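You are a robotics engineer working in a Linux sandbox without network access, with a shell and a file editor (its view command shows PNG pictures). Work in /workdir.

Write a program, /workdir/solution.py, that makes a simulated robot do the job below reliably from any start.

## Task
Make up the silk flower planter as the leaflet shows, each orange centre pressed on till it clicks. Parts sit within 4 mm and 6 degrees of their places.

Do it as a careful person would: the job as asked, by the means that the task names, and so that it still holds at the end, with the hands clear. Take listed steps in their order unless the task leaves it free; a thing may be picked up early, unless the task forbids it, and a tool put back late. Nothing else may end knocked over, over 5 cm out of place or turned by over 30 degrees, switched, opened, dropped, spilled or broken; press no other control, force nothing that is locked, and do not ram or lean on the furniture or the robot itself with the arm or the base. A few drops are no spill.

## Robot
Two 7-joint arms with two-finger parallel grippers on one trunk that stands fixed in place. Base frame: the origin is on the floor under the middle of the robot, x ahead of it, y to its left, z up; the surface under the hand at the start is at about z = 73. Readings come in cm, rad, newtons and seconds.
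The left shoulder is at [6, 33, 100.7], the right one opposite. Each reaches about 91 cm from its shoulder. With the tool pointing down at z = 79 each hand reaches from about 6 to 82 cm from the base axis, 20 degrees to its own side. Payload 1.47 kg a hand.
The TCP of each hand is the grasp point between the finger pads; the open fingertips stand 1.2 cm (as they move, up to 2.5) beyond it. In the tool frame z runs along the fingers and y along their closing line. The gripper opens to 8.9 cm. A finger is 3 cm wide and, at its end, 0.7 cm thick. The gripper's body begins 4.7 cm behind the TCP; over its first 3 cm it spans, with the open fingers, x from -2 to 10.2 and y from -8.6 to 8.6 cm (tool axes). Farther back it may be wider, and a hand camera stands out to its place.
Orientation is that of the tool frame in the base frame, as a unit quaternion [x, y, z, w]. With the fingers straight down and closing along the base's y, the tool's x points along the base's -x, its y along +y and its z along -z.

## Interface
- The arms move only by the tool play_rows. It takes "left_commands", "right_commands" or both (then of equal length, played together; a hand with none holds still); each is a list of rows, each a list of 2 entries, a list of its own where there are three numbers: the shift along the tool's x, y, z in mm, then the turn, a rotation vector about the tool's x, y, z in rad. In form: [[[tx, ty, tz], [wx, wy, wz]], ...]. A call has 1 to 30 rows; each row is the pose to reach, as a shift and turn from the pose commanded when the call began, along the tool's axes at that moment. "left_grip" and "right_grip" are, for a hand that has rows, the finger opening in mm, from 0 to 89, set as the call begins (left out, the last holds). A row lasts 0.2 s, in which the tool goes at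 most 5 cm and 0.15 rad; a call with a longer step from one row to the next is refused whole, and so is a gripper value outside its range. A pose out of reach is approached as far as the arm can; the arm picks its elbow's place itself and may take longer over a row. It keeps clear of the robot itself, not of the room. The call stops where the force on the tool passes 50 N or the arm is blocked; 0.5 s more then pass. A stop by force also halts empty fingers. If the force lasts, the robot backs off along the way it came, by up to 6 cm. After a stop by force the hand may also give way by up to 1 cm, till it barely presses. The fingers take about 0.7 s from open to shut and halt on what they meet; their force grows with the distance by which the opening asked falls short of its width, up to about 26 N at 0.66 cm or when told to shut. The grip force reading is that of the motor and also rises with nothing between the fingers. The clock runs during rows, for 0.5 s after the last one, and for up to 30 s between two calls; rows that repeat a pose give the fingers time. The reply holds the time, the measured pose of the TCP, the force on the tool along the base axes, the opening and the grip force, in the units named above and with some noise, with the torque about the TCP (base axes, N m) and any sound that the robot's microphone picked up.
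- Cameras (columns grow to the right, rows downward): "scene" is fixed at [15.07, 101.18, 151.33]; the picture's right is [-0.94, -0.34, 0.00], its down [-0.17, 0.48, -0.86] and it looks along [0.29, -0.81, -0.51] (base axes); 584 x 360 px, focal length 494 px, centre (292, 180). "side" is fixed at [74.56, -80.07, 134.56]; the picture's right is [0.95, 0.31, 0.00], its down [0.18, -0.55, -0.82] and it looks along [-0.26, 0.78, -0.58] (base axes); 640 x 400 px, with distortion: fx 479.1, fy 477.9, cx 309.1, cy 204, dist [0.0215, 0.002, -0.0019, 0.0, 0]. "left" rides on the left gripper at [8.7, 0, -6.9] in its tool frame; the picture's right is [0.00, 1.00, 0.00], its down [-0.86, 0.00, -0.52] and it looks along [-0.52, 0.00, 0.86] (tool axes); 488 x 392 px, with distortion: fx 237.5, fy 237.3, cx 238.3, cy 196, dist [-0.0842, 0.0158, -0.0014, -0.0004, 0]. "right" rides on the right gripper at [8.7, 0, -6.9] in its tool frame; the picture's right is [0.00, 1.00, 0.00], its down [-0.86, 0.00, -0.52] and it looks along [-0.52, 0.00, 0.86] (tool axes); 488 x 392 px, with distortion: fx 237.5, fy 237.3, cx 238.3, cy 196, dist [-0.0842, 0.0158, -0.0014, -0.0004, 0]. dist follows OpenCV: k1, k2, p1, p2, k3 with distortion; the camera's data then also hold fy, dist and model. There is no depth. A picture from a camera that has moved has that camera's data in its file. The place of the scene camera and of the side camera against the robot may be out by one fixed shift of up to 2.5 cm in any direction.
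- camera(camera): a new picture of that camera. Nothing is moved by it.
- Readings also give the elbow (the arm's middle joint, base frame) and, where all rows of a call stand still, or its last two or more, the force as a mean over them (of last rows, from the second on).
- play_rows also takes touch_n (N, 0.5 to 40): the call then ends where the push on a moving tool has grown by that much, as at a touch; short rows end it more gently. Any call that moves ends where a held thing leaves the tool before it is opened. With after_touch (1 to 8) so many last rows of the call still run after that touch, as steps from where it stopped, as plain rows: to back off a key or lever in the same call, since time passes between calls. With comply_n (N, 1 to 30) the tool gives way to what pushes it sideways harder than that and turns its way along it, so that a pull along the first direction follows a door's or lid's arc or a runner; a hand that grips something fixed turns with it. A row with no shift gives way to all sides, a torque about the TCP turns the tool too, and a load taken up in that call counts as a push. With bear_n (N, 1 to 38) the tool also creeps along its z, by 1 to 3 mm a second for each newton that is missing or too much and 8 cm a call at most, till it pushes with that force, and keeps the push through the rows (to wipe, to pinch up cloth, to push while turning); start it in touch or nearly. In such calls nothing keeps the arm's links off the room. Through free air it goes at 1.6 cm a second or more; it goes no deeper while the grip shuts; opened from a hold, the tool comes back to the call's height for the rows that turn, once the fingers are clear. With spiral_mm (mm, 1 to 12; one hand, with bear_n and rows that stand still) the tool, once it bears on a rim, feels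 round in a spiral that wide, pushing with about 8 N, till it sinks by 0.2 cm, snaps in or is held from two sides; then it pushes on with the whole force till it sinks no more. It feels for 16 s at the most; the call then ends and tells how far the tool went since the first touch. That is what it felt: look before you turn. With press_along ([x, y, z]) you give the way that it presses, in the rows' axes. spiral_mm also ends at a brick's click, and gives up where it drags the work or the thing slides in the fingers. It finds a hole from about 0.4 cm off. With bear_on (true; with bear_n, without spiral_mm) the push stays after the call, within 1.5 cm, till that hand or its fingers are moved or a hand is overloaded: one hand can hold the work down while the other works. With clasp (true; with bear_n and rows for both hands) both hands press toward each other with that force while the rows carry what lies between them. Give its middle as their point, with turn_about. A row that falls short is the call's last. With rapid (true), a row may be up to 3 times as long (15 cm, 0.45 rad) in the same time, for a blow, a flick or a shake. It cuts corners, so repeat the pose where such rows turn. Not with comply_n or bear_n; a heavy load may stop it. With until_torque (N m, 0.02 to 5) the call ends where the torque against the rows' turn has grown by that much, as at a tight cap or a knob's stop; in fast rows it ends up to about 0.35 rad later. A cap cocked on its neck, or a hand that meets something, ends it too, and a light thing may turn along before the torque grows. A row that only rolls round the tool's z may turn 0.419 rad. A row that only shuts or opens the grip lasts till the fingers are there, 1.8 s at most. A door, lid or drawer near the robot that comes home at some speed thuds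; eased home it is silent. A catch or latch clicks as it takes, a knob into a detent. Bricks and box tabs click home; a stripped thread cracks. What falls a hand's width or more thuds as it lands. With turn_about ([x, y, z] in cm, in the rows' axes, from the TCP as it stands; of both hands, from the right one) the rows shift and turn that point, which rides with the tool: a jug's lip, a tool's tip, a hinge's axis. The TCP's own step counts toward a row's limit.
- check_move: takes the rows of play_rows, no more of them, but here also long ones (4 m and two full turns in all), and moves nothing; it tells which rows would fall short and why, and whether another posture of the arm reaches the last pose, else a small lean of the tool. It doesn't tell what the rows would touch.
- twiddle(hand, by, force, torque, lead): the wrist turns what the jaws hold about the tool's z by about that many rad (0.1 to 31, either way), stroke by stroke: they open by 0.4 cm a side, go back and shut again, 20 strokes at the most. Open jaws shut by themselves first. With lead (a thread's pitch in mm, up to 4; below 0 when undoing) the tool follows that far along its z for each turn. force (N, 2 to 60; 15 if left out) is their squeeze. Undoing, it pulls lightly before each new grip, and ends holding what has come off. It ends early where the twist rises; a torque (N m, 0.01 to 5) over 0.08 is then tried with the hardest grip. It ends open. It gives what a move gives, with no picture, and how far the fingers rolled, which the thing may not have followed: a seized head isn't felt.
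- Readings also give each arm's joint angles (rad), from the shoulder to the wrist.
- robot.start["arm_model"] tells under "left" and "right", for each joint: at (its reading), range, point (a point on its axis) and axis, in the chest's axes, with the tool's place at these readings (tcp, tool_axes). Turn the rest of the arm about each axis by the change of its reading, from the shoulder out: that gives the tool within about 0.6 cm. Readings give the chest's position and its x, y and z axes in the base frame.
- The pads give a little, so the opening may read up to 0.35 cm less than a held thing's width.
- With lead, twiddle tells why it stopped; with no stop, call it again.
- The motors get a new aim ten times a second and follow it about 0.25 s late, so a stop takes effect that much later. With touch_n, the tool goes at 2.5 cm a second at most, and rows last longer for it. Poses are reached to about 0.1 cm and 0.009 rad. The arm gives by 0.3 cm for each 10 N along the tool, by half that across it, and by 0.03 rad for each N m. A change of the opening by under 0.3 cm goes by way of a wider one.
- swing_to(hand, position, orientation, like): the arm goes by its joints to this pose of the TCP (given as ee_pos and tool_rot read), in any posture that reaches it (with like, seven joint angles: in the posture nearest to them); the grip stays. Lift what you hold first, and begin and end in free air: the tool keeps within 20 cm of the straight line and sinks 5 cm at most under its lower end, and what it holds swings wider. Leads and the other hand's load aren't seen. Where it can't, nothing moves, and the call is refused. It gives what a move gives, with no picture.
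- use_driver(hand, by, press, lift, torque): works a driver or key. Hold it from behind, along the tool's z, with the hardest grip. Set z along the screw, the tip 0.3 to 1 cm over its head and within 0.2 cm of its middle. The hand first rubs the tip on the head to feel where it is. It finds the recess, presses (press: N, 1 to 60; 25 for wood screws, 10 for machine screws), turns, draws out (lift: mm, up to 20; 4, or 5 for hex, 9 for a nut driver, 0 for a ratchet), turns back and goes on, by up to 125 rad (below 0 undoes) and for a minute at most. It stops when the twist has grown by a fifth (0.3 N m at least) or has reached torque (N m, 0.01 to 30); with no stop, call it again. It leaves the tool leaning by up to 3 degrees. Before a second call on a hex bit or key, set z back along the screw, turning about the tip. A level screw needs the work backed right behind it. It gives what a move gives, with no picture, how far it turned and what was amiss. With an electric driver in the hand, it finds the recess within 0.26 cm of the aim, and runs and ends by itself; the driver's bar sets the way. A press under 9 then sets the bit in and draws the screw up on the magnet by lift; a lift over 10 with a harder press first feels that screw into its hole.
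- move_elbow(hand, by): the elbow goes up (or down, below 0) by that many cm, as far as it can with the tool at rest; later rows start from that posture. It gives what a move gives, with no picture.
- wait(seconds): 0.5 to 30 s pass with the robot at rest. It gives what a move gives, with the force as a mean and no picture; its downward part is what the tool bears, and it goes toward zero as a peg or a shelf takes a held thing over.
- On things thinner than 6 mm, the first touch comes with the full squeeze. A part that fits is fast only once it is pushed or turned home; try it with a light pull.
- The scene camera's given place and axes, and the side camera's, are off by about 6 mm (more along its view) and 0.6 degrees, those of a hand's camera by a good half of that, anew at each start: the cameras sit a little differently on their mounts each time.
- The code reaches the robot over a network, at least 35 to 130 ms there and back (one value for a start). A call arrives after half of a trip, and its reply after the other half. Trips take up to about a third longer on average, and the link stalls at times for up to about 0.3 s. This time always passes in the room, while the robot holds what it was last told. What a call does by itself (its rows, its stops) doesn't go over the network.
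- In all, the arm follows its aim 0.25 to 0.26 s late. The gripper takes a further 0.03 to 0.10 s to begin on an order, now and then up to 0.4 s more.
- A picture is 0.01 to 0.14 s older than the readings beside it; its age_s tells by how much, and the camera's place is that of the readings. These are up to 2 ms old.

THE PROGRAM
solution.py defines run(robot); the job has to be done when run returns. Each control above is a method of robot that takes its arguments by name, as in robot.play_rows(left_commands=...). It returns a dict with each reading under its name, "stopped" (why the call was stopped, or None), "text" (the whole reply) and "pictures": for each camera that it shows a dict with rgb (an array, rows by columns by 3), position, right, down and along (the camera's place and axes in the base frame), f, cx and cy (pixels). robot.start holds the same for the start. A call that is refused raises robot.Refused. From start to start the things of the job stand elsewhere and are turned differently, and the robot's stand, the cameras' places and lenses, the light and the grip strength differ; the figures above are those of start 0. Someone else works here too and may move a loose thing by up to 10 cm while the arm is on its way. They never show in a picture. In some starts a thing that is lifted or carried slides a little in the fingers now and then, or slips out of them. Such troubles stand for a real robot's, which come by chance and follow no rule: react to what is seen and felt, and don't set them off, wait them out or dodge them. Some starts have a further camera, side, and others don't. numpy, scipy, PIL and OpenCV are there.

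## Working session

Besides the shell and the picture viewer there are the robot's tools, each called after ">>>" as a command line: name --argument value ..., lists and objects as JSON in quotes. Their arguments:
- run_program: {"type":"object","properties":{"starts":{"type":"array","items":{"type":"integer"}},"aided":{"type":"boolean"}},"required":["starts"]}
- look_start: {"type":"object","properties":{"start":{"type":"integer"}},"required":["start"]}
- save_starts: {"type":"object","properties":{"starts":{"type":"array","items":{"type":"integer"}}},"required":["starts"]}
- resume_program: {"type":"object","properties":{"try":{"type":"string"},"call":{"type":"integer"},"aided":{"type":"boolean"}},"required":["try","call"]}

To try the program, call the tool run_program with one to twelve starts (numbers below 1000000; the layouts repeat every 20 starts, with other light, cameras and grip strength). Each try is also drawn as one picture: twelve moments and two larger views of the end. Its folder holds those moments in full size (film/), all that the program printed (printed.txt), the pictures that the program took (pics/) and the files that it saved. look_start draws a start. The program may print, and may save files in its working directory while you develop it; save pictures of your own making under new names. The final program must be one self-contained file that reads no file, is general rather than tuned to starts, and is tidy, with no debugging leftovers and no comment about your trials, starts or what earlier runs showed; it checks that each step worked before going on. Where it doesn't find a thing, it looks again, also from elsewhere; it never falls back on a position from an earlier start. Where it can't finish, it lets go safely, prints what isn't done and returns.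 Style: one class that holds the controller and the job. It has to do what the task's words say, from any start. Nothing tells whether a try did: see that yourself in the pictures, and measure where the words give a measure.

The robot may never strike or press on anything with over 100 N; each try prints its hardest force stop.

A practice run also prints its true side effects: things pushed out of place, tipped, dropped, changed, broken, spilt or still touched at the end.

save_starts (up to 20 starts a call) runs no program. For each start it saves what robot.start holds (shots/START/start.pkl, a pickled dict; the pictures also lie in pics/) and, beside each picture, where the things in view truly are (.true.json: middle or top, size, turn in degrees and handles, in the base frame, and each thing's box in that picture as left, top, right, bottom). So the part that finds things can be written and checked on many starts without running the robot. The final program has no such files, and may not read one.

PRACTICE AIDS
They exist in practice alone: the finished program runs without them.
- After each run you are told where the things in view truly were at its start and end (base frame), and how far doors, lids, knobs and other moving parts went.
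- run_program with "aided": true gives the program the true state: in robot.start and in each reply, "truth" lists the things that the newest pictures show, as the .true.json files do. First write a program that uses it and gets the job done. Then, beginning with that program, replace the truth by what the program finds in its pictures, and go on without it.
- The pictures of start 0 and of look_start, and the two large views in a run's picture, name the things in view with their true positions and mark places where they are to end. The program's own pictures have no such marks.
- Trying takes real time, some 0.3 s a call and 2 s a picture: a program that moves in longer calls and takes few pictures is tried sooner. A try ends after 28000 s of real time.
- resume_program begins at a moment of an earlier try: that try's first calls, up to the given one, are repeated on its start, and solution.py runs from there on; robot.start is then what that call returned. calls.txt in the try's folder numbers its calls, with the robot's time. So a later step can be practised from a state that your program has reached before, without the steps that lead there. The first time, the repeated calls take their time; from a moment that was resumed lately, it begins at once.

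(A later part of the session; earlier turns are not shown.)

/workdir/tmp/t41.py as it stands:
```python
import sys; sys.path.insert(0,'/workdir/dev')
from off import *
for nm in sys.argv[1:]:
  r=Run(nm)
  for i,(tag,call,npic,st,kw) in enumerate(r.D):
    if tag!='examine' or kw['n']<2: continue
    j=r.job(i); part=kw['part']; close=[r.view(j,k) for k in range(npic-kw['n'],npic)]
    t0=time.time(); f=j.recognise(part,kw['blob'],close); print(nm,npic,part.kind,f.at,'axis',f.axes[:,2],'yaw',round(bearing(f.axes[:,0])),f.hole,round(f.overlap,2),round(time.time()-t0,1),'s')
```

```bash
cd /workdir && export OMP_NUM_THREADS=1 OPENBLAS_NUM_THREADS=1 && (timeout 560 python tmp/t41.py 021_start842 021_start999 021_start975 021_start932 021_start865 > tmp/d0.txt 2>&1 & timeout 560 python tmp/t41.py 021_start886 021_start911 021_start954 021_start1007 021_start1029 > tmp/d1.txt 2>&1; wait); cat tmp/d0.txt tmp/d1.txt | cut -c1-200
```

```text
  WAYS [(90, 1.7, None, 0.5), (133, 5.4, None, 0.46), (85, 0.4, None, 0.42), (85, 0.4, None, 0.42), (71, 0.2, None, 0.64)]
021_start842 35 bow [39.95  7.07 73.15] axis [-0.86 -0.39  0.33] yaw 109 None 0.64 5.3 s
  WAYS [(0, 0.0, None, 0.0), (180, 5.8, None, 0.0), (85, 0.4, None, 0.0), (0, 0.0, None, 0.0), (35, 0.0, None, 0.02)]
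021_start842 38 bow [73.82  3.8  72.97] axis [0. 0. 1.] yaw 31 None 0.0 3.3 s
  WAYS [(180, 5.8, None, 0.63), (85, 0.4, None, 0.61), (117, 5.7, None, 0.33), (180, 5.8, None, 0.61), (173, 5.9, None, 0.62)]
021_start842 41 bow [32.57 45.59 78.73] axis [ 0. -0. -1.] yaw 86 None 0.61 5.4 s
  WAYS [(85, 5.1, None, 0.69), (0, 0.3, None, 0.55), (85, 5.1, None, 0.49), (85, 5.1, None, 0.69), (91, 5.6, None, 0.72)]
021_start842 52 bow [ 43.73 -14.94  78.07] axis [0.97 0.23 0.09] yaw 103 None 0.69 3.1 s
  WAYS [(54, 0.0, None, 0.37), (90, 2.5, None, 0.37), (54, 0.0, None, 0.32), (0, 0.0, None, 0.21), (95, 1.4, None, 0.4)]
021_start842 59 bow [34.89 48.42 74.35] axis [-0.76 -0.64 -0.09] yaw 130 None 0.4 5.5 s
  WAYS [(85, 0.4, None, 0.65), (180, 5.8, None, 0.41), (85, 0.4, None, 0.4), (85, 0.4, None, 0.65), (84, 0.3, None, 0.65)]
021_start842 62 bow [30.98  7.07 73.37] axis [0.76 0.64 0.09] yaw 130 None 0.65 3.0 s
  WAYS [(0, 0.0, None, 0.68), (180, 10.7, None, 0.66), (85, 5.0, None, 0.56), (0, 0.0, None, 0.68), (4, 0.3, None, 0.76)]
021_start842 71 bow [ 44.83 -13.48  73.32] axis [ 0.06 -0.01  1.  ] yaw -90 None 0.76 3.6 s
  WAYS [(72, 0.9, None, 0.58), (72, 0.9, None, 0.36), (180, 1.2, None, 0.31), (72, 0.9, None, 0.58), (75, 1.0, None, 0.58)]
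021_start842 95 leaf [ 41.71 -12.25  73.92] axis [-0.54 -0.78  0.31] yaw 145 None 0.58 2.4 s
  WAYS [(72, 0.9, None, 0.62), (180, 1.2, None, 0.34), (0, 0.0, None, 0.33), (72, 0.9, None, 0.62), (72, 0.9, None, 0.62)]
021_start842 105 leaf [ 42.61 -11.36  73.92] axis [ 0.43 -0.85  0.31] yaw -153 None 0.62 2.5 s
  WAYS [(0, 7.1, None, 0.65), (180, 8.5, None, 0.5), (72, 7.6, None, 0.48), (0, 7.1, None, 0.65), (4, 7.2, None, 0.66)]
021_start842 108 leaf [ 52.2  -17.63  80.08] axis [0. 0. 1.] yaw -88 None 0.65 2.5 s
  WAYS [(0, 7.1, 'yellow', 0.63), (90, 8.8, None, 0.41), (88, 8.8, None, 0.41), (0, 7.1, 'yellow', 0.63), (7, 7.2, None, 0.68)]
021_start842 111 leaf [ 52.29 -17.6   80.16] axis [-0.13  0.02  0.99] yaw 92 None 0.68 4.0 s
  WAYS [(0, 0.0, None, 0.79), (180, 1.2, None, 0.61), (72, 0.9, None, 0.52), (0, 0.0, None, 0.79), (2, 0.0, None, 0.8)]
021_start842 118 leaf [32.83 10.54 72.97] axis [0. 0. 1.] yaw 141 None 0.79 2.1 s
  WAYS [(0, 0.0, None, 0.83), (180, 1.2, None, 0.67), (72, 0.9, None, 0.55), (0, 0.0, None, 0.83), (2, 0.1, None, 0.85)]
021_start842 127 leaf [ 37.52 -18.25  72.97] axis [0. 0. 1.] yaw 160 None 0.83 2.0 s
  WAYS [(0, 0.0, None, 0.57), (180, 1.2, None, 0.55), (72, 0.9, None, 0.46), (0, 0.0, None, 0.58), (19, 0.4, None, 0.74)]
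021_start842 136 leaf [ 42.49 -10.61  73.37] axis [-0.3  -0.11  0.95] yaw -138 None 0.74 2.3 s
  WAYS [(0, 0.0, None, 0.56), (180, 1.2, None, 0.53), (72, 0.9, None, 0.45), (0, 0.0, None, 0.56), (6, 0.2, None, 0.56)]
021_start842 143 leaf [ 40.88 -12.37  72.97] axis [0. 0. 1.] yaw -149 None 0.56 2.4 s
  WAYS [(90, 4.8, None, 0.38), (90, 8.3, None, 0.34), (90, 8.3, None, 0.32), (72, 4.6, None, 0.02), (53, 5.0, None, 0.46)]
021_start842 146 leaf [ 38.96 -10.75  77.93] axis [-0.2  -0.77  0.6 ] yaw 73 None 0.46 4.2 s
  WAYS [(88, 8.8, None, 0.38), (92, 8.9, None, 0.37), (90, 8.9, None, 0.37), (72, 5.6, None, 0.28), (90, 8.1, None, 0.33)]
021_start842 149 leaf [50.99 -9.12 81.04] axis [ 0.9   0.44 -0.  ] yaw 108 None 0.33 5.0 s
  WAYS [(0, 0.0, None, 0.84), (180, 1.2, None, 0.66), (72, 0.9, None, 0.55), (0, 0.0, None, 0.84), (2, 0.0, None, 0.84)]
021_start842 158 leaf [48.31 20.91 72.97] axis [0. 0. 1.] yaw 180 None 0.84 2.4 s
  WAYS [(0, 0.0, None, 0.81), (180, 1.2, None, 0.61), (72, 0.9, None, 0.54), (0, 0.0, None, 0.81), (1, 0.1, None, 0.81)]
021_start842 167 leaf [36.21  8.79 72.97] axis [0. 0. 1.] yaw -100 None 0.81 2.8 s
  WAYS [(0, 0.0, None, 0.84), (180, 1.2, None, 0.66), (72, 0.9, None, 0.55), (0, 0.0, None, 0.84), (3, 0.0, None, 0.84)]
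021_start842 176 leaf [48.1  20.85 72.97] axis [0. 0. 1.] yaw 179 None 0.84 2.5 s
  WAYS [(180, 5.8, None, 0.75), (85, 0.4, None, 0.48), (85, 0.4, None, 0.47), (180, 5.8, None, 0.75), (179, 5.8, None, 0.75)]
021_start999 38 bow [ 49.23 -10.85  78.78] axis [-0.  0. -1.] yaw -142 None 0.75 2.8 s
  WAYS [(180, 5.8, None, 0.68), (85, 0.4, None, 0.4), (85, 0.4, None, 0.39), (180, 5.8, None, 0.68), (179, 5.8, None, 0.68)]
021_start999 45 bow [ 61.65 -31.02  78.78] axis [ 0.  0. -1.] yaw 160 None 0.68 2.4 s
  WAYS [(85, 0.4, None, 0.65), (180, 5.8, None, 0.42), (85, 0.4, None, 0.41), (85, 0.4, None, 0.66), (84, 0.3, None, 0.66)]
021_start999 52 bow [43.56  6.48 73.42] axis [0.35 0.93 0.09] yaw 160 None 0.66 2.7 s
  WAYS [(85, 0.4, None, 0.66), (180, 5.8, None, 0.43), (85, 0.4, None, 0.41), (85, 0.4, None, 0.66), (83, 0.2, None, 0.67)]
021_start999 55 bow [43.55  6.48 73.42] axis [0.34 0.94 0.09] yaw 160 None 0.66 2.8 s
  WAYS [(103, 3.1, None, 0.68), (71, 0.4, None, 0.62), (87, 1.9, None, 0.39), (87, 1.9, None, 0.39), (105, 3.6, None, 0.77)]
021_start999 72 stem [57.39 18.87 76.6 ] axis [ 0.07  0.96 -0.26] yaw -5 None 0.77 2.8 s
  WAYS [(103, 6.1, None, 0.66), (71, 3.2, None, 0.58), (87, 4.7, None, 0.55), (87, 4.7, None, 0.55), (107, 6.6, None, 0.7)]
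021_start975 43 stem [49.33 -7.31 79.57] axis [ 0.95  0.03 -0.3 ] yaw -89 None 0.7 3.0 s
  WAYS [(0, 0.0, None, 0.75), (180, 10.4, None, 0.64), (85, 4.7, None, 0.57), (0, 0.0, None, 0.75), (5, 0.0, None, 0.75)]
021_start932 35 bow [51.76 -4.13 72.98] axis [0. 0. 1.] yaw -95 None 0.75 3.2 s
  WAYS [(0, 0.0, None, 0.74), (180, 10.4, None, 0.64), (85, 4.7, None, 0.57), (0, 0.0, None, 0.74), (5, 0.1, None, 0.75)]
021_start932 41 bow [51.75 -4.13 72.98] axis [0. 0. 1.] yaw -95 None 0.74 3.2 s
  WAYS [(0, 0.0, None, 0.74), (180, 10.4, None, 0.64), (85, 4.7, None, 0.57), (0, 0.0, None, 0.74), (5, 0.0, None, 0.75)]
021_start932 47 bow [51.75 -4.12 72.98] axis [0. 0. 1.] yaw -95 None 0.74 3.5 s
  WAYS [(0, 0.0, None, 0.74), (180, 10.4, None, 0.64), (85, 4.7, None, 0.57), (0, 0.0, None, 0.74), (5, 0.0, None, 0.75)]
021_start932 53 bow [51.75 -4.11 72.98] axis [0. 0. 1.] yaw -95 None 0.74 3.4 s
  WAYS [(0, 0.0, None, 0.74), (180, 10.4, None, 0.64), (85, 4.7, None, 0.57), (0, 0.0, None, 0.74), (6, 0.1, None, 0.75)]
021_start932 59 bow [51.74 -4.12 72.98] axis [0. 0. 1.] yaw -95 None 0.74 3.6 s
  WAYS [(0, 0.0, None, 0.74), (180, 10.4, None, 0.64), (85, 4.8, None, 0.57), (0, 0.0, None, 0.74), (6, 0.1, None, 0.75)]
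021_start932 65 bow [51.72 -4.12 72.98] axis [0. 0. 1.] yaw -95 None 0.74 4.0 s
  WAYS [(55, 4.9, None, 0.74), (125, 10.8, None, 0.47), (90, 8.0, None, 0.46), (85, 5.1, None, 0.31), (56, 5.0, None, 0.76)]
021_start865 35 bow [57.26 -7.35 77.99] axis [-0.08 -0.83  0.56] yaw -96 None 0.76 4.7 s
  WAYS [(0, 0.0, None, 0.85), (180, 1.2, None, 0.71), (72, 0.9, None, 0.52), (0, 0.0, None, 0.85), (1, 0.1, None, 0.85)]
021_start865 62 leaf [77.83 25.44 72.97] axis [0. 0. 1.] yaw 104 None 0.85 2.8 s
  WAYS [(0, 0.0, None, 0.8), (180, 0.8, None, 0.65), (70, 1.2, None, 0.56), (0, 0.0, None, 0.8), (175, 1.4, None, 0.8)]
021_start865 81 calyx [43.39  0.41 72.97] axis [0. 0. 1.] yaw -116 None 0.8 2.0 s
  WAYS [(0, 0.0, None, 0.81), (180, 2.9, None, 0.72), (70, 1.3, None, 0.72), (0, 0.0, None, 0.8), (0, 0.0, None, 0.81)]
021_start865 106 small [ 48.96 -14.7   72.97] axis [0. 0. 1.] yaw -166 None 0.8 2.1 s
  WAYS [(180, 1.2, None, 0.76), (0, 0.0, None, 0.6), (72, 0.9, None, 0.5), (180, 1.2, None, 0.76), (180, 1.2, None, 0.76)]
021_start886 59 leaf [43.68 23.68 74.37] axis [-0.  0. -1.] yaw -129 None 0.76 2.0 s
  WAYS [(180, 1.2, None, 0.8), (0, 0.0, None, 0.62), (72, 0.9, None, 0.51), (180, 1.2, None, 0.8), (180, 1.2, None, 0.8)]
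021_start886 66 leaf [41.32 25.47 74.37] axis [-0.  0. -1.] yaw -130 None 0.8 2.0 s
  WAYS [(0, 0.0, None, 0.84), (180, 1.2, None, 0.65), (72, 0.9, None, 0.54), (0, 0.0, None, 0.84), (1, 0.1, None, 0.84)]
021_start886 73 leaf [34.58 13.01 73.14] axis [0. 0. 1.] yaw -161 None 0.84 1.9 s
  WAYS [(70, 1.3, None, 0.66), (70, 1.3, None, 0.66), (70, 1.3, None, 0.65), (70, 1.3, None, 0.66), (73, 1.3, None, 0.66)]
021_start886 108 small [66.59  4.59 74.43] axis [0.03 0.94 0.34] yaw 178 None 0.66 2.0 s
  WAYS [(70, 1.3, None, 0.18), (70, 1.3, None, 0.18), (70, 1.3, None, 0.18), (70, 1.3, None, 0.23), (91, 1.9, None, 0.25)]
021_start886 111 small [70.13 -9.44 74.43] axis [-0.82 -0.47  0.34] yaw 120 None 0.23 2.9 s
  WAYS [(70, 1.3, None, 0.51), (70, 1.3, None, 0.5), (70, 1.3, None, 0.5), (70, 1.3, None, 0.5), (96, 4.3, None, 0.61)]
021_start886 114 small [69.64  0.06 77.42] axis [ 0.99  0.09 -0.1 ] yaw 97 None 0.61 3.1 s
  WAYS [(70, 1.3, None, 0.68), (70, 1.3, None, 0.68), (70, 1.3, None, 0.68), (70, 1.3, None, 0.68), (72, 1.3, None, 0.68)]
021_start886 123 small [66.56  4.61 74.43] axis [0.   0.94 0.34] yaw 180 None 0.68 2.2 s
  WAYS [(70, 1.3, None, 0.46), (70, 1.3, None, 0.45), (70, 1.3, None, 0.44), (70, 1.3, None, 0.36), (81, 4.5, None, 0.55)]
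021_start886 126 small [71.76  0.46 77.67] axis [-0.97 -0.18  0.15] yaw 102 None 0.55 2.8 s
  WAYS [(70, 1.3, None, 0.44), (70, 1.3, None, 0.44), (70, 1.3, None, 0.44), (70, 1.3, None, 0.44), (98, 4.5, None, 0.57)]
021_start886 129 small [69.69 -0.08 77.66] axis [ 0.97  0.19 -0.15] yaw 108 None 0.57 3.1 s
  WAYS [(70, 1.3, None, 0.68), (70, 1.3, None, 0.68), (70, 1.3, None, 0.67), (70, 1.3, None, 0.68), (73, 1.3, None, 0.68)]
021_start886 135 small [66.65  4.59 74.43] axis [-0.05  0.94  0.34] yaw -177 None 0.68 2.3 s
  WAYS [(70, 1.3, None, 0.48), (70, 1.3, None, 0.48), (70, 1.3, None, 0.48), (70, 1.3, None, 0.47), (98, 4.3, None, 0.57)]
021_start886 138 small [69.63  0.   77.46] axis [ 0.99  0.1  -0.14] yaw 99 None 0.57 3.2 s
  WAYS [(70, 1.3, None, 0.68), (70, 1.3, None, 0.68), (70, 1.3, None, 0.67), (70, 1.3, None, 0.68), (73, 1.3, None, 0.68)]
021_start886 144 small [66.63  4.63 74.43] axis [-0.04  0.94  0.34] yaw -178 None 0.68 2.5 s
  WAYS [(70, 1.3, None, 0.48), (70, 1.3, None, 0.48), (70, 1.3, None, 0.48), (70, 1.3, None, 0.47), (98, 4.2, None, 0.57)]
021_start886 147 small [69.64  0.04 77.39] axis [ 0.99  0.07 -0.14] yaw 96 None 0.57 3.7 s
  WAYS [(70, 1.3, None, 0.68), (70, 1.3, None, 0.68), (70, 1.3, None, 0.68), (70, 1.3, None, 0.68), (74, 1.4, None, 0.69)]
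021_start886 153 small [66.63  4.6  74.43] axis [-0.04  0.94  0.34] yaw -178 None 0.68 1.9 s
  WAYS [(70, 1.3, None, 0.45), (70, 1.3, None, 0.43), (70, 1.3, None, 0.43), (70, 1.3, None, 0.34), (81, 4.5, None, 0.54)]
021_start886 156 small [71.78  0.47 77.62] axis [-0.97 -0.18  0.15] yaw 99 None 0.54 2.6 s
  WAYS [(70, 1.3, None, 0.45), (70, 1.3, None, 0.45), (70, 1.3, None, 0.45), (70, 1.3, None, 0.45), (98, 4.5, None, 0.57)]
021_start886 159 small [69.67 -0.06 77.63] axis [ 0.98  0.16 -0.14] yaw 104 None 0.57 2.6 s
  WAYS [(70, 1.3, None, 0.67), (70, 1.3, None, 0.67), (70, 1.3, None, 0.67), (70, 1.3, None, 0.67), (74, 1.4, None, 0.68)]
021_start886 165 small [66.64  4.57 74.43] axis [-0.05  0.94  0.34] yaw -177 None 0.67 2.1 s
  WAYS [(70, 1.3, None, 0.5), (70, 1.3, None, 0.5), (70, 1.3, None, 0.49), (70, 1.3, None, 0.48), (98, 4.2, None, 0.59)]
021_start886 168 small [69.66  0.   77.36] axis [ 0.99  0.08 -0.14] yaw 99 None 0.59 3.0 s
  WAYS [(0, 0.0, None, 0.84), (180, 1.8, None, 0.77), (180, 3.9, None, 0.76), (0, 0.0, None, 0.84), (2, 0.0, None, 0.84)]
021_start911 74 large [ 55.29 -13.8   72.97] axis [0. 0. 1.] yaw 113 None 0.84 2.1 s
  WAYS [(90, 0.7, None, 0.74), (90, 0.7, None, 0.73), (90, 0.7, None, 0.73), (90, 0.7, None, 0.73), (89, 0.7, None, 0.74)]
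021_start911 100 centre [42.01 18.85 73.68] axis [ 1.   -0.06  0.  ] yaw 86 None 0.73 1.6 s
  WAYS [(0, 0.0, None, 0.76), (180, 2.5, None, 0.63), (90, 0.7, None, 0.61), (0, 0.0, None, 0.76), (0, 0.0, None, 0.76)]
021_start911 107 centre [39.39 -0.05 72.97] axis [0. 0. 1.] yaw -67 None 0.76 1.5 s
  WAYS [(87, 0.5, None, 0.71), (87, 0.5, None, 0.71), (87, 0.5, None, 0.59), (87, 0.5, None, 0.71), (88, 0.5, None, 0.71)]
021_start954 43 stem [52.05 11.59 73.48] axis [-0.96 -0.28  0.05] yaw -74 None 0.71 3.0 s
  WAYS [(0, 0.0, None, 0.84), (180, 3.0, None, 0.77), (180, 1.8, None, 0.69), (0, 0.0, None, 0.84), (1, 0.0, None, 0.84)]
021_start954 85 large [43.44 -1.69 73.  ] axis [0. 0. 1.] yaw 100 None 0.84 2.4 s
  WAYS [(0, 0.0, None, 0.8), (70, 1.3, None, 0.74), (70, 1.3, None, 0.74), (0, 0.0, None, 0.8), (8, 0.2, None, 0.81)]
021_start954 97 small [ 42.39 -13.9   73.  ] axis [0. 0. 1.] yaw 131 None 0.8 2.1 s
  WAYS [(90, 0.7, None, 0.81), (90, 0.7, None, 0.81), (90, 0.7, None, 0.81), (90, 0.7, None, 0.81), (90, 0.7, None, 0.81)]
021_start954 115 centre [46.01 -8.34 73.71] axis [-0.95  0.31  0.  ] yaw 72 None 0.81 2.2 s
  WAYS [(0, 0.0, None, 0.84), (180, 2.5, None, 0.72), (90, 0.7, None, 0.6), (0, 0.0, None, 0.84), (1, 0.0, None, 0.84)]
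021_start954 122 centre [38.99 -0.09 73.  ] axis [0. 0. 1.] yaw -135 None 0.84 2.0 s
  WAYS [(90, 0.7, None, 0.76), (90, 0.7, None, 0.76), (90, 0.7, None, 0.75), (90, 0.7, None, 0.76), (90, 0.7, None, 0.76)]
021_start1007 100 centre [41.97 -4.82 73.69] axis [0.97 0.25 0.  ] yaw 104 None 0.76 1.8 s
  WAYS [(0, 0.0, None, 0.84), (180, 2.5, None, 0.72), (90, 0.7, None, 0.6), (0, 0.0, None, 0.84), (1, 0.0, None, 0.84)]
021_start1007 107 centre [50.97 -0.3  72.98] axis [0. 0. 1.] yaw 38 None 0.84 1.7 s
  WAYS [(0, 1.5, 'pink', 0.74), (180, 13.1, None, 0.6), (176, 13.1, None, 0.56), (0, 1.5, 'pink', 0.74), (0, 1.3, None, 0.75)]
021_start1029 37 stem [60.11  7.79 74.5 ] axis [0. 0. 1.] yaw 134 pink 0.74 2.7 s
  WAYS [(0, 0.0, None, 0.82), (180, 1.2, None, 0.73), (115, 3.8, None, 0.53), (0, 0.0, None, 0.82), (0, 0.0, None, 0.82)]
021_start1029 60 leaf [84.51 19.65 73.  ] axis [0. 0. 1.] yaw -153 None 0.82 3.8 s
  WAYS [(0, 0.0, None, 0.54), (17, 0.2, None, 0.44), (72, 0.9, None, 0.43), (0, 0.0, None, 0.54), (4, 0.1, None, 0.54)]
021_start1029 66 leaf [84.56 19.65 73.  ] axis [0. 0. 1.] yaw -154 None 0.54 2.1 s
  WAYS [(109, 4.1, None, 0.0), (118, 4.2, None, 0.0), (109, 4.1, None, 0.0), (0, 0.0, None, 0.0), (117, 4.1, None, 0.33)]
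021_start1029 69 leaf [85.26 20.88 77.13] axis [-0.89  0.07 -0.45] yaw -159 None 0.33 2.7 s
  WAYS [(0, 0.0, None, 0.54), (15, 0.2, None, 0.45), (72, 0.9, None, 0.43), (0, 0.0, None, 0.54), (5, 0.1, None, 0.54)]
021_start1029 75 leaf [84.62 19.63 73.  ] axis [0. 0. 1.] yaw -154 None 0.54 2.6 s
  WAYS [(0, 0.0, None, 0.53), (15, 0.2, None, 0.45), (72, 0.9, None, 0.42), (0, 0.0, None, 0.54), (5, 0.1, None, 0.53)]
021_start1029 81 leaf [84.57 19.67 73.  ] axis [0. 0. 1.] yaw -154 None 0.54 2.7 s
  WAYS [(0, 0.0, None, 0.0), (180, 1.2, None, 0.0), (72, 0.9, None, 0.0), (0, 0.0, None, 0.0), (42, 0.6, None, 0.0)]
021_start1029 84 leaf [92.97 16.2  73.  ] axis [0. 0. 1.] yaw -167 None 0.0 3.7 s
  WAYS [(0, 0.0, None, 0.54), (14, 0.2, None, 0.46), (72, 0.9, None, 0.42), (0, 0.0, None, 0.54), (4, 0.1, None, 0.53)]
021_start1029 90 leaf [84.57 19.68 73.  ] axis [0. 0. 1.] yaw -154 None 0.54 3.0 s
  WAYS [(0, 0.0, None, 0.0), (180, 1.2, None, 0.0), (72, 0.9, None, 0.0), (0, 0.0, None, 0.41), (137, 1.7, None, 0.0)]
021_start1029 93 leaf [84.63 19.51 73.  ] axis [0. 0. 1.] yaw -151 None 0.41 4.1 s
  WAYS [(0, 0.0, None, 0.54), (15, 0.2, None, 0.45), (72, 0.9, None, 0.43), (0, 0.0, None, 0.54), (6, 0.1, None, 0.53)]
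021_start1029 99 leaf [84.55 19.68 73.  ] axis [0. 0. 1.] yaw -155 None 0.54 3.2 s
  WAYS [(0, 0.0, None, 0.0), (180, 1.2, None, 0.0), (72, 0.9, None, 0.0), (0, 0.0, None, 0.0), (43, 0.6, None, 0.0)]
021_start1029 102 leaf [92.97 16.43 73.  ] axis [0. 0. 1.] yaw -169 None 0.0 4.1 s
```

```bash
cd /workdir && cat build.py && rm -rf tmp/src_v6 && cp -r src tmp/src_v6 && python build.py final && grep -nE "#D|\blog\(|dump\(|truth|sabotage|open\(|import " solution.py | head -20 && python -c "import ast;ast.parse(open('solution.py').read())"
```

```text
import sys,glob
src=''.join(open(f).read() for f in sorted(glob.glob('/workdir/src/?_*.py')))
dev=src.replace('import cv2\n',"import sys; sys.path.insert(0, '/workdir/dev')\nfrom dbg import log, dump, truth, debug, sabotage, nearest, final\nimport cv2\n",1)
final=''.join(l for l in src.splitlines(True) if not l.rstrip().endswith('#D'))
while '\n\n\n    def' in final: final=final.replace('\n\n\n    def','\n\n    def')
open('/workdir/dev/core.py','w').write(dev)
out=final if 'final' in sys.argv else dev
compile(out,'s','exec'); open('/workdir/solution.py','w').write(out); print(len(final.splitlines()),'lines')
1570 lines
7:from collections import Counter
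8:from itertools import product
9:from types import SimpleNamespace as Record
11:import cv2
12:import numpy as np
13:from scipy import ndimage
14:from scipy.optimize import least_squares, minimize
15:from scipy.spatial.transform import Rotation
388:        view = Record(hand=hand, log=np.log(rgb + 6), lens=lens, given_axes=u @ vt, masks={},
```

>>> run_program --starts '[1042,1065,1086,1111,1132,1154,1175,1199,1209,1230]' --aided false

```text
start 1042: the program ran to its end; ended at 996 s after 553 calls; force stops 0; side effects: none; picture: runs/024_start1042/film.png
truly, at the start (base frame, cm): flower planter middle [49.8, -8.9, 75.4], turned -90.0 degrees; flower stem middle [50.5, 12.9, 80.0], turned -87.0 degrees; leaf pair middle [28.4, -0.8, 73.7], turned 93.0 degrees; flower calyx middle [37.4, 16.1, 73.5], turned 67.0 degrees; large pink petal cup middle [42.7, -27.6, 74.0], turned 91.0 degrees; small pink petal cup middle [30.1, -27.7, 74.0], turned -83.0 degrees; flower stem middle [54.3, 13.1, 80.0], turned -87.0 degrees; leaf pair middle [50.0, 21.7, 73.7], turned -116.0 degrees; flower calyx middle [25.3, 12.9, 73.5], turned -68.0 degrees; large yellow petal cup middle [39.6, -15.6, 74.0], turned -101.0 degrees; small yellow petal cup middle [37.4, -4.7, 74.0], turned 114.0 degrees; flower stem middle [58.1, 13.2, 80.0], turned -87.0 degrees; leaf pair middle [66.7, 23.1, 73.7], turned -21.0 degrees; flower calyx middle [42.3, 26.2, 73.5], turned -167.0 degrees; large purple petal cup middle [57.0, -28.0, 74.0], turned 175.0 degrees; small purple petal cup middle [58.5, -5.1, 74.0], turned 38.0 degrees
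truly, at the end (base frame, cm): flower planter middle [49.8, -8.9, 75.4], turned -90.0 degrees; flower stem middle [50.6, -8.9, 81.0], turned -78.0 degrees; leaf pair middle [50.6, -8.9, 80.8], turned 90.0 degrees; flower calyx middle [50.5, -17.7, 84.6], turned 67.0 degrees; large pink petal cup middle [50.7, -0.2, 86.1], turned -120.0 degrees; small pink petal cup middle [50.7, -0.2, 86.9], turned -88.0 degrees; flower stem middle [50.6, -17.7, 81.0], turned -87.0 degrees; leaf pair middle [50.6, -17.7, 80.8], turned -90.0 degrees; flower calyx middle [50.6, -8.9, 84.6], turned -68.0 degrees; large yellow petal cup middle [50.6, -8.9, 86.1], turned -142.0 degrees; small yellow petal cup middle [50.6, -8.9, 86.9], turned 113.0 degrees; flower stem middle [50.7, -0.2, 81.0], turned -78.0 degrees; leaf pair middle [50.7, -0.2, 80.8], turned -90.0 degrees; flower calyx middle [50.7, -0.2, 84.6], turned 132.0 degrees; large purple petal cup middle [50.6, -17.7, 86.1], turned 146.0 degrees; small purple petal cup middle [50.6, -17.7, 86.9], turned 15.0 degrees
The planter is made up.

start 1065: the program ran to its end; ended at 862 s after 516 calls; force stops 0; side effects: none; picture: runs/024_start1065/film.png
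truly, at the start (base frame, cm): flower planter middle [59.8, -5.3, 75.4], turned -92.0 degrees; flower stem middle [55.0, 12.1, 80.0], turned -94.0 degrees; leaf pair middle [34.7, 1.5, 73.7], turned -19.0 degrees; flower calyx middle [45.4, 21.1, 73.5], turned 88.0 degrees; large pink petal cup middle [38.2, -12.0, 74.0], turned -8.0 degrees; small pink petal cup middle [46.2, -33.7, 74.0], turned -73.0 degrees; flower stem middle [58.8, 11.8, 80.0], turned -94.0 degrees; leaf pair middle [61.7, 24.4, 73.7], turned 20.0 degrees; flower calyx middle [36.9, 14.3, 73.5], turned 46.0 degrees; large yellow petal cup middle [59.2, -29.6, 74.0], turned -163.0 degrees; small yellow petal cup middle [36.7, -24.9, 74.0], turned 75.0 degrees; flower stem middle [62.6, 11.5, 80.0], turned -94.0 degrees; leaf pair middle [77.8, 24.8, 73.7], turned -122.0 degrees; flower calyx middle [43.7, 9.6, 73.5], turned 0.0 degrees; large purple petal cup middle [49.2, -8.8, 74.0], turned -33.0 degrees; small purple petal cup middle [65.2, -21.8, 74.0], turned -2.0 degrees
truly, at the end (base frame, cm): flower planter middle [59.8, -5.3, 75.4], turned -92.0 degrees; flower stem middle [60.9, 3.5, 81.0], turned -104.0 degrees; leaf pair middle [60.3, -14.1, 80.8], turned -91.0 degrees; flower calyx middle [60.6, -5.3, 84.6], turned 95.0 degrees; large pink petal cup middle [61.0, 3.5, 86.1], turned -8.0 degrees; small pink petal cup middle [60.9, 3.5, 86.9], turned -75.0 degrees; flower stem middle [60.6, -5.4, 81.0], turned -102.0 degrees; leaf pair middle [60.9, 3.4, 80.8], turned -92.0 degrees; flower calyx middle [60.3, -14.1, 84.6], turned 48.0 degrees; large yellow petal cup middle [60.6, -5.4, 86.1], turned 177.0 degrees; small yellow petal cup middle [60.6, -5.4, 86.9], turned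 77.0 degrees; flower stem middle [60.3, -14.1, 81.0], turned -2.0 degrees; leaf pair middle [60.6, -5.4, 80.8], turned 88.0 degrees; flower calyx middle [60.9, 3.5, 84.6], turned 2.0 degrees; large purple petal cup middle [60.3, -14.1, 86.1], turned -62.0 degrees; small purple petal cup middle [60.3, -14.1, 86.9], turned -162.0 degrees
The planter is made up.

start 1086: the program ran to its end; ended at 1103 s after 665 calls; force stops 0; side effects: none; picture: runs/024_start1086/film.png
truly, at the start (base frame, cm): flower planter middle [54.3, 4.0, 75.4], turned -90.0 degrees; flower stem middle [51.0, 23.5, 80.0], turned -72.0 degrees; leaf pair middle [40.8, 11.4, 73.7], turned -179.0 degrees; flower calyx middle [40.3, 31.1, 73.5], turned 168.0 degrees; large pink petal cup middle [41.5, -2.2, 74.0], turned 160.0 degrees; small pink petal cup middle [62.9, -15.2, 74.0], turned 11.0 degrees; flower stem middle [54.6, 24.7, 80.0], turned -72.0 degrees; leaf pair middle [64.7, 25.5, 73.7], turned -89.0 degrees; flower calyx middle [32.7, 37.5, 73.5], turned 18.0 degrees; large yellow petal cup middle [51.9, -22.3, 74.0], turned 172.0 degrees; small yellow petal cup middle [34.0, 22.5, 74.0], turned -36.0 degrees; flower stem middle [58.2, 25.9, 80.0], turned -72.0 degrees; leaf pair middle [55.4, 35.1, 73.7], turned -18.0 degrees; flower calyx middle [41.4, 6.2, 73.5], turned 60.0 degrees; large purple petal cup middle [63.5, -4.3, 74.0], turned 0.0 degrees; small purple petal cup middle [30.8, 4.0, 74.0], turned -31.0 degrees
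truly, at the end (base frame, cm): flower planter middle [54.3, 4.0, 75.4], turned -90.0 degrees; flower stem middle [55.1, 12.8, 81.0], turned -75.0 degrees; leaf pair middle [55.1, 4.0, 80.8], turned -90.0 degrees; flower calyx middle [55.1, 12.7, 84.6], turned 171.0 degrees; large pink petal cup middle [55.1, 12.7, 86.1], turned 127.0 degrees; small pink petal cup middle [55.1, 12.7, 86.9], turned -1.0 degrees; flower stem middle [55.1, 4.0, 81.0], turned -71.0 degrees; leaf pair middle [55.2, 12.8, 80.8], turned 89.0 degrees; flower calyx middle [55.1, -4.8, 84.6], turned -72.0 degrees; large yellow petal cup middle [55.1, 4.0, 86.1], turned 173.0 degrees; small yellow petal cup middle [55.1, 4.0, 86.9], turned -42.0 degrees; flower stem middle [55.1, -4.8, 81.0], turned -72.0 degrees; leaf pair middle [55.1, -4.8, 80.8], turned -90.0 degrees; flower calyx middle [55.1, 4.0, 84.6], turned 30.0 degrees; large purple petal cup middle [55.1, -4.8, 86.1], turned -40.0 degrees; small purple petal cup middle [55.1, -4.8, 86.9], turned -34.0 degrees
The planter is made up.

start 1111: the program ran to its end; ended at 929 s after 541 calls; force stops 0; side effects: none; picture: runs/024_start1111/film.png
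truly, at the start (base frame, cm): flower planter middle [54.3, 4.0, 75.4], turned -90.0 degrees; flower stem middle [54.0, 22.0, 80.0], turned -87.0 degrees; leaf pair middle [44.1, 10.4, 73.7], turned -130.0 degrees; flower calyx middle [44.0, 19.6, 73.5], turned -149.0 degrees; large pink petal cup middle [40.5, -5.9, 74.0], turned 115.0 degrees; small pink petal cup middle [30.3, -20.5, 74.0], turned -160.0 degrees; flower stem middle [57.8, 22.2, 80.0], turned -87.0 degrees; leaf pair middle [33.9, 16.0, 73.7], turned -147.0 degrees; flower calyx middle [33.7, 26.2, 73.5], turned -49.0 degrees; large yellow petal cup middle [48.4, -16.9, 74.0], turned -155.0 degrees; small yellow petal cup middle [63.1, 10.4, 74.0], turned 31.0 degrees; flower stem middle [61.6, 22.4, 80.0], turned -87.0 degrees; leaf pair middle [67.4, 34.0, 73.7], turned 79.0 degrees; flower calyx middle [32.4, 36.8, 73.5], turned -54.0 degrees; large purple petal cup middle [60.9, -15.3, 74.0], turned 15.0 degrees; small purple petal cup middle [45.8, -25.5, 74.0], turned -155.0 degrees
truly, at the end (base frame, cm): flower planter middle [54.3, 4.0, 75.4], turned -90.0 degrees; flower stem middle [55.1, 4.0, 81.0], turned -71.0 degrees; leaf pair middle [55.1, 12.7, 80.8], turned -90.0 degrees; flower calyx middle [55.1, 12.8, 84.6], turned -171.0 degrees; large pink petal cup middle [55.0, 12.8, 86.1], turned 95.0 degrees; small pink petal cup middle [55.1, 12.8, 86.9], turned -179.0 degrees; flower stem middle [55.1, -4.9, 81.0], turned -87.0 degrees; leaf pair middle [55.1, 4.0, 80.8], turned -89.0 degrees; flower calyx middle [55.1, 4.0, 84.6], turned -62.0 degrees; large yellow petal cup middle [55.1, 4.0, 86.1], turned -136.0 degrees; small yellow petal cup middle [55.1, 4.0, 86.9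], turned 46.0 degrees; flower stem middle [55.1, 12.8, 81.0], turned -77.0 degrees; leaf pair middle [55.1, -4.9, 80.8], turned 91.0 degrees; flower calyx middle [55.1, -4.9, 84.6], turned -84.0 degrees; large purple petal cup middle [55.1, -4.9, 86.1], turned 15.0 degrees; small purple petal cup middle [55.1, -4.9, 86.9], turned -132.0 degrees
The planter is made up.

start 1132: the program ran to its end; ended at 995 s after 623 calls; force stops 0; side effects: none; picture: runs/024_start1132/film.png
truly, at the start (base frame, cm): flower planter middle [56.7, 2.1, 75.4], turned -83.0 degrees; flower stem middle [61.1, 23.0, 80.0], turned -106.0 degrees; leaf pair middle [53.7, 33.2, 73.7], turned -117.0 degrees; flower calyx middle [35.5, 24.4, 73.5], turned 6.0 degrees; large pink petal cup middle [73.9, -25.2, 74.0], turned -117.0 degrees; small pink petal cup middle [46.7, -22.2, 74.0], turned 1.0 degrees; flower stem middle [64.8, 22.0, 80.0], turned -106.0 degrees; leaf pair middle [69.9, 33.6, 73.7], turned -102.0 degrees; flower calyx middle [43.6, 35.0, 73.5], turned 38.0 degrees; large yellow petal cup middle [68.2, -5.0, 74.0], turned 171.0 degrees; small yellow petal cup middle [45.7, 8.9, 74.0], turned 171.0 degrees; flower stem middle [68.4, 21.0, 80.0], turned -106.0 degrees; leaf pair middle [44.9, 17.7, 73.7], turned 155.0 degrees; flower calyx middle [47.3, 0.4, 73.5], turned -71.0 degrees; large purple petal cup middle [67.5, -13.5, 74.0], turned -173.0 degrees; small purple petal cup middle [39.9, -21.3, 74.0], turned 22.0 degrees
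truly, at the end (base frame, cm): flower planter middle [56.7, 2.1, 75.4], turned -83.0 degrees; flower stem middle [58.6, -6.5, 81.0], turned -108.0 degrees; leaf pair middle [58.6, -6.5, 80.8], turned -85.0 degrees; flower calyx middle [57.5, 2.2, 84.6], turned 4.0 degrees; large pink petal cup middle [56.3, 10.9, 86.1], turned -87.0 degrees; small pink petal cup middle [56.3, 10.9, 86.9], turned 2.0 degrees; flower stem middle [56.4, 10.9, 81.0], turned 118.0 degrees; leaf pair middle [56.4, 10.9, 80.8], turned -83.0 degrees; flower calyx middle [58.6, -6.5, 84.6], turned -3.0 degrees; large yellow petal cup middle [57.4, 2.2, 86.1], turned 150.0 degrees; small yellow petal cup middle [57.5, 2.2, 86.9], turned 137.0 degrees; flower stem middle [57.4, 2.2, 81.0], turned -110.0 degrees; leaf pair middle [57.5, 2.2, 80.8], turned 95.0 degrees; flower calyx middle [56.4, 10.9, 84.6], turned -71.0 degrees; large purple petal cup middle [58.6, -6.5, 86.1], turned 178.0 degrees; small purple petal cup middle [58.6, -6.5, 86.9], turned 22.0 degrees
The planter is made up.

start 1154: the program ran to its end; ended at 955 s after 576 calls; force stops 0; side effects: none; picture: runs/024_start1154/film.png
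truly, at the start (base frame, cm): flower planter middle [54.3, -2.3, 75.4], turned 98.0 degrees; flower stem middle [46.0, 18.9, 80.0], turned -101.0 degrees; leaf pair middle [31.0, 26.7, 73.7], turned 94.0 degrees; flower calyx middle [30.0, 17.5, 73.5], turned -61.0 degrees; large pink petal cup middle [28.7, -28.9, 74.0], turned -66.0 degrees; small pink petal cup middle [48.0, -26.3, 74.0], turned 143.0 degrees; flower stem middle [49.8, 18.2, 80.0], turned -101.0 degrees; leaf pair middle [51.3, 29.1, 73.7], turned -78.0 degrees; flower calyx middle [29.1, -0.4, 73.5], turned 16.0 degrees; large yellow petal cup middle [26.2, -9.3, 74.0], turned -152.0 degrees; small yellow petal cup middle [36.8, -18.2, 74.0], turned -33.0 degrees; flower stem middle [53.5, 17.5, 80.0], turned -101.0 degrees; leaf pair middle [40.1, 31.2, 73.7], turned 20.0 degrees; flower calyx middle [33.0, 11.2, 73.5], turned 14.0 degrees; large purple petal cup middle [38.5, -5.7, 74.0], turned 103.0 degrees; small purple petal cup middle [59.1, -33.0, 74.0], turned -50.0 degrees
truly, at the end (base frame, cm): flower planter middle [54.3, -2.3, 75.4], turned 98.0 degrees; flower stem middle [52.4, 6.2, 81.0], turned -98.0 degrees; leaf pair middle [54.8, -11.2, 80.8], turned -81.0 degrees; flower calyx middle [53.6, -2.4, 84.6], turned -60.0 degrees; large pink petal cup middle [54.7, -11.2, 86.1], turned -66.0 degrees; small pink petal cup middle [54.8, -11.2, 86.9], turned 140.0 degrees; flower stem middle [54.7, -11.2, 81.0], turned -110.0 degrees; leaf pair middle [53.5, -2.4, 80.8], turned -82.0 degrees; flower calyx middle [54.8, -11.1, 84.6], turned 17.0 degrees; large yellow petal cup middle [53.5, -2.5, 86.1], turned -162.0 degrees; small yellow petal cup middle [53.5, -2.4,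 86.9], turned -36.0 degrees; flower stem middle [53.5, -2.5, 81.0], turned -109.0 degrees; leaf pair middle [52.4, 6.2, 80.8], turned -83.0 degrees; flower calyx middle [52.4, 6.3, 84.6], turned 13.0 degrees; large purple petal cup middle [52.4, 6.2, 86.1], turned 83.0 degrees; small purple petal cup middle [52.4, 6.2, 86.9], turned -48.0 degrees
The planter is made up.

start 1175: the program ran to its end; ended at 1079 s after 677 calls; force stops 0; side effects: none; picture: runs/024_start1175/film.png
truly, at the start (base frame, cm): flower planter middle [49.3, -6.0, 75.4], turned -90.0 degrees; flower stem middle [47.4, 14.0, 80.0], turned -90.0 degrees; leaf pair middle [38.3, 25.2, 73.7], turned -103.0 degrees; flower calyx middle [40.6, -16.5, 73.5], turned -55.0 degrees; large pink petal cup middle [61.6, -34.8, 74.0], turned 157.0 degrees; small pink petal cup middle [39.4, -23.3, 74.0], turned -109.0 degrees; flower stem middle [51.2, 14.0, 80.0], turned -90.0 degrees; leaf pair middle [69.2, 28.4, 73.7], turned 120.0 degrees; flower calyx middle [36.3, 7.2, 73.5], turned 84.0 degrees; large yellow petal cup middle [35.3, -33.2, 74.0], turned 159.0 degrees; small yellow petal cup middle [26.9, -0.4, 74.0], turned -51.0 degrees; flower stem middle [55.0, 14.0, 80.0], turned -90.0 degrees; leaf pair middle [28.4, 22.7, 73.7], turned -13.0 degrees; flower calyx middle [34.5, -12.6, 73.5], turned -94.0 degrees; large purple petal cup middle [53.7, -25.4, 74.0], turned -66.0 degrees; small purple petal cup middle [45.9, -36.3, 74.0], turned 50.0 degrees
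truly, at the end (base frame, cm): flower planter middle [49.3, -6.0, 75.4], turned -90.0 degrees; flower stem middle [50.1, 2.8, 81.0], turned -81.0 degrees; leaf pair middle [50.2, -6.0, 80.8], turned -91.0 degrees; flower calyx middle [50.1, -14.8, 84.6], turned -65.0 degrees; large pink petal cup middle [50.1, 2.7, 86.1], turned -153.0 degrees; small pink petal cup middle [50.2, 2.8, 86.9], turned -108.0 degrees; flower stem middle [50.1, -6.0, 81.0], turned -82.0 degrees; leaf pair middle [50.1, -14.8, 80.8], turned 92.0 degrees; flower calyx middle [50.2, -6.0, 84.6], turned 102.0 degrees; large yellow petal cup middle [50.1, -6.1, 86.1], turned 138.0 degrees; small yellow petal cup middle [50.1, -6.1, 86.9], turned -49.0 degrees; flower stem middle [50.1, -14.8, 81.0], turned -83.0 degrees; leaf pair middle [50.2, 2.8, 80.8], turned 89.0 degrees; flower calyx middle [50.1, 2.8, 84.6], turned -93.0 degrees; large purple petal cup middle [50.1, -14.9, 86.1], turned -39.0 degrees; small purple petal cup middle [50.1, -14.8, 86.9], turned 92.0 degrees
The planter is made up.

start 1199: the program ran to its end; ended at 1092 s after 662 calls; force stops 0; side effects: none; picture: runs/024_start1199/film.png
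truly, at the start (base frame, cm): flower planter middle [59.5, 2.3, 75.4], turned -90.0 degrees; flower stem middle [57.4, 19.0, 80.0], turned -90.0 degrees; leaf pair middle [74.5, 29.7, 73.7], turned -133.0 degrees; flower calyx middle [68.7, 12.5, 73.5], turned -13.0 degrees; large pink petal cup middle [55.4, -19.9, 74.0], turned -96.0 degrees; small pink petal cup middle [50.0, -6.2, 74.0], turned 81.0 degrees; flower stem middle [61.2, 19.0, 80.0], turned -90.0 degrees; leaf pair middle [42.1, 32.8, 73.7], turned -16.0 degrees; flower calyx middle [35.6, 18.7, 73.5], turned -33.0 degrees; large yellow petal cup middle [44.9, -19.4, 74.0], turned -107.0 degrees; small yellow petal cup middle [49.1, 0.9, 74.0], turned 113.0 degrees; flower stem middle [65.0, 19.0, 80.0], turned -90.0 degrees; leaf pair middle [67.1, 29.0, 73.7], turned -80.0 degrees; flower calyx middle [46.5, 25.0, 73.5], turned -24.0 degrees; large purple petal cup middle [41.3, -9.5, 74.0], turned 82.0 degrees; small purple petal cup middle [72.2, -31.8, 74.0], turned 52.0 degrees
truly, at the end (base frame, cm): flower planter middle [59.5, 2.3, 75.4], turned -90.0 degrees; flower stem middle [60.2, 11.2, 81.0], turned -81.0 degrees; leaf pair middle [60.3, 2.3, 80.8], turned -89.0 degrees; flower calyx middle [60.2, 11.1, 84.6], turned 4.0 degrees; large pink petal cup middle [60.3, 11.1, 86.1], turned -66.0 degrees; small pink petal cup middle [60.2, 11.1, 86.9], turned 87.0 degrees; flower stem middle [60.3, 2.3, 81.0], turned -120.0 degrees; leaf pair middle [60.3, 11.2, 80.8], turned 89.0 degrees; flower calyx middle [60.3, 2.3, 84.6], turned -33.0 degrees; large yellow petal cup middle [60.3, 2.3, 86.1], turned -76.0 degrees; small yellow petal cup middle [60.2, 2.3, 86.9], turned 113.0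 degrees; flower stem middle [60.3, -6.5, 81.0], turned -50.0 degrees; leaf pair middle [60.3, -6.5, 80.8], turned -89.0 degrees; flower calyx middle [60.3, -6.5, 84.6], turned -51.0 degrees; large purple petal cup middle [60.4, -6.5, 86.1], turned 113.0 degrees; small purple petal cup middle [60.3, -6.5, 86.9], turned 84.0 degrees
The planter is made up.

start 1209: the program ran to its end; ended at 987 s after 531 calls; force stops 0; side effects: none; picture: runs/024_start1209/film.png
truly, at the start (base frame, cm): flower planter middle [59.3, -1.0, 75.4], turned -90.0 degrees; flower stem middle [47.4, 19.1, 80.0], turned -63.0 degrees; leaf pair middle [48.6, 2.7, 73.7], turned -31.0 degrees; flower calyx middle [52.2, 29.8, 73.5], turned 138.0 degrees; large pink petal cup middle [72.8, -28.8, 74.0], turned -180.0 degrees; small pink petal cup middle [65.2, -30.5, 74.0], turned 125.0 degrees; flower stem middle [50.8, 20.9, 80.0], turned -63.0 degrees; leaf pair middle [81.4, 25.2, 73.7], turned 8.0 degrees; flower calyx middle [60.7, 17.9, 73.5], turned -48.0 degrees; large yellow petal cup middle [47.9, -13.2, 74.0], turned -148.0 degrees; small yellow petal cup middle [52.1, -22.5, 74.0], turned 123.0 degrees; flower stem middle [54.1, 22.6, 80.0], turned -63.0 degrees; leaf pair middle [60.4, 31.4, 73.7], turned 10.0 degrees; flower calyx middle [35.4, 18.7, 73.5], turned -170.0 degrees; large purple petal cup middle [66.1, -18.7, 74.0], turned -97.0 degrees; small purple petal cup middle [42.5, -23.5, 74.0], turned -98.0 degrees
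truly, at the end (base frame, cm): flower planter middle [59.3, -1.0, 75.4], turned -90.0 degrees; flower stem middle [60.1, 7.8, 81.0], turned -102.0 degrees; leaf pair middle [60.1, -9.9, 80.8], turned -89.0 degrees; flower calyx middle [60.1, -1.1, 84.6], turned 80.0 degrees; large pink petal cup middle [60.1, 7.7, 86.1], turned 110.0 degrees; small pink petal cup middle [60.1, 7.7, 86.9], turned 128.0 degrees; flower stem middle [60.1, -1.1, 81.0], turned -60.0 degrees; leaf pair middle [60.1, 7.7, 80.8], turned -90.0 degrees; flower calyx middle [60.2, 7.7, 84.6], turned -78.0 degrees; large yellow petal cup middle [60.0, -1.1, 86.1], turned -167.0 degrees; small yellow petal cup middle [60.0, -1.0, 86.9], turned 126.0 degrees; flower stem middle [60.1, -9.9, 81.0], turned -62.0 degrees; leaf pair middle [60.1, -1.0, 80.8], turned -89.0 degrees; flower calyx middle [60.1, -9.9, 84.6], turned -171.0 degrees; large purple petal cup middle [60.1, -9.9, 86.1], turned -96.0 degrees; small purple petal cup middle [60.1, -9.9, 86.9], turned -95.0 degrees
The planter is made up.

start 1230: the program ran to its end; ended at 1170 s after 691 calls; force stops 0; side effects: none; picture: runs/024_start1230/film.png
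truly, at the start (base frame, cm): flower planter middle [59.4, -8.8, 75.4], turned -91.0 degrees; flower stem middle [57.4, 9.0, 80.0], turned -90.0 degrees; leaf pair middle [46.3, 18.1, 73.7], turned 108.0 degrees; flower calyx middle [37.8, 18.1, 73.5], turned 73.0 degrees; large pink petal cup middle [64.6, -29.2, 74.0], turned -150.0 degrees; small pink petal cup middle [37.8, -36.2, 74.0], turned -112.0 degrees; flower stem middle [61.2, 9.0, 80.0], turned -90.0 degrees; leaf pair middle [56.0, 16.6, 73.7], turned 10.0 degrees; flower calyx middle [38.9, 10.4, 73.5], turned 134.0 degrees; large yellow petal cup middle [80.6, -33.2, 74.0], turned 59.0 degrees; small yellow petal cup middle [48.6, -5.0, 74.0], turned 89.0 degrees; flower stem middle [65.0, 9.0, 80.0], turned -90.0 degrees; leaf pair middle [76.4, 20.3, 73.7], turned -2.0 degrees; flower calyx middle [48.9, -17.2, 73.5], turned -83.0 degrees; large purple petal cup middle [47.2, -25.2, 74.0], turned 98.0 degrees; small purple petal cup middle [56.3, -26.2, 74.0], turned 30.0 degrees
truly, at the end (base frame, cm): flower planter middle [59.4, -8.8, 75.4], turned -91.0 degrees; flower stem middle [60.4, 0.0, 81.0], turned -97.0 degrees; leaf pair middle [60.2, -8.9, 80.8], turned 89.0 degrees; flower calyx middle [60.2, -8.9, 84.6], turned 73.0 degrees; large pink petal cup middle [60.4, -0.1, 86.1], turned -169.0 degrees; small pink petal cup middle [60.4, -0.1, 86.9], turned -100.0 degrees; flower stem middle [60.2, -8.9, 81.0], turned -99.0 degrees; leaf pair middle [60.0, -17.7, 80.8], turned -91.0 degrees; flower calyx middle [60.1, -17.7, 84.6], turned -152.0 degrees; large yellow petal cup middle [60.2, -8.9, 86.1], turned -21.0 degrees; small yellow petal cup middle [60.2, -8.9, 86.9],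 turned 92.0 degrees; flower stem middle [60.1, -17.7, 81.0], turned -136.0 degrees; leaf pair middle [60.4, -0.1, 80.8], turned 90.0 degrees; flower calyx middle [60.4, 0.0, 84.6], turned -85.0 degrees; large purple petal cup middle [60.0, -17.7, 86.1], turned 64.0 degrees; small purple petal cup middle [60.0, -17.7, 86.9], turned 84.0 degrees
The planter is made up.
```

```bash
cd /workdir && cp solution.py tmp/final_v6.py && ls runs/024_start1042 runs/024_start1042/film | head -40; ls runs/024_start1042/pics | tail -5; python -c "
from PIL import Image
print(Image.open('runs/024_start1042/film.png').size)"; tail -12 runs/024_start1042/calls.txt | cut -c1-200
```

```text
runs/024_start1042:
calls.txt
film
film.png
pics
printed.txt
solution.py

runs/024_start1042/film:
00_0s.png
01_42s.png
02_72s.png
03_119s.png
04_183s.png
05_237s.png
06_331s.png
07_418s.png
08_587s.png
09_806s.png
10_898s.png
11_996s.png
587_left.png
595_left.json
595_left.png
602_left.json
602_left.png
(1280, 1000)
542 976.3 s check_move
543 979.0 s play_rows
544 979.1 s camera
545 981.1 s play_rows
546 984.6 s play_rows
547 986.0 s play_rows
548 987.6 s play_rows
549 987.9 s check_move
550 990.9 s play_rows
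551 991.0 s camera
552 991.8 s check_move
553 996.2 s play_rows
```

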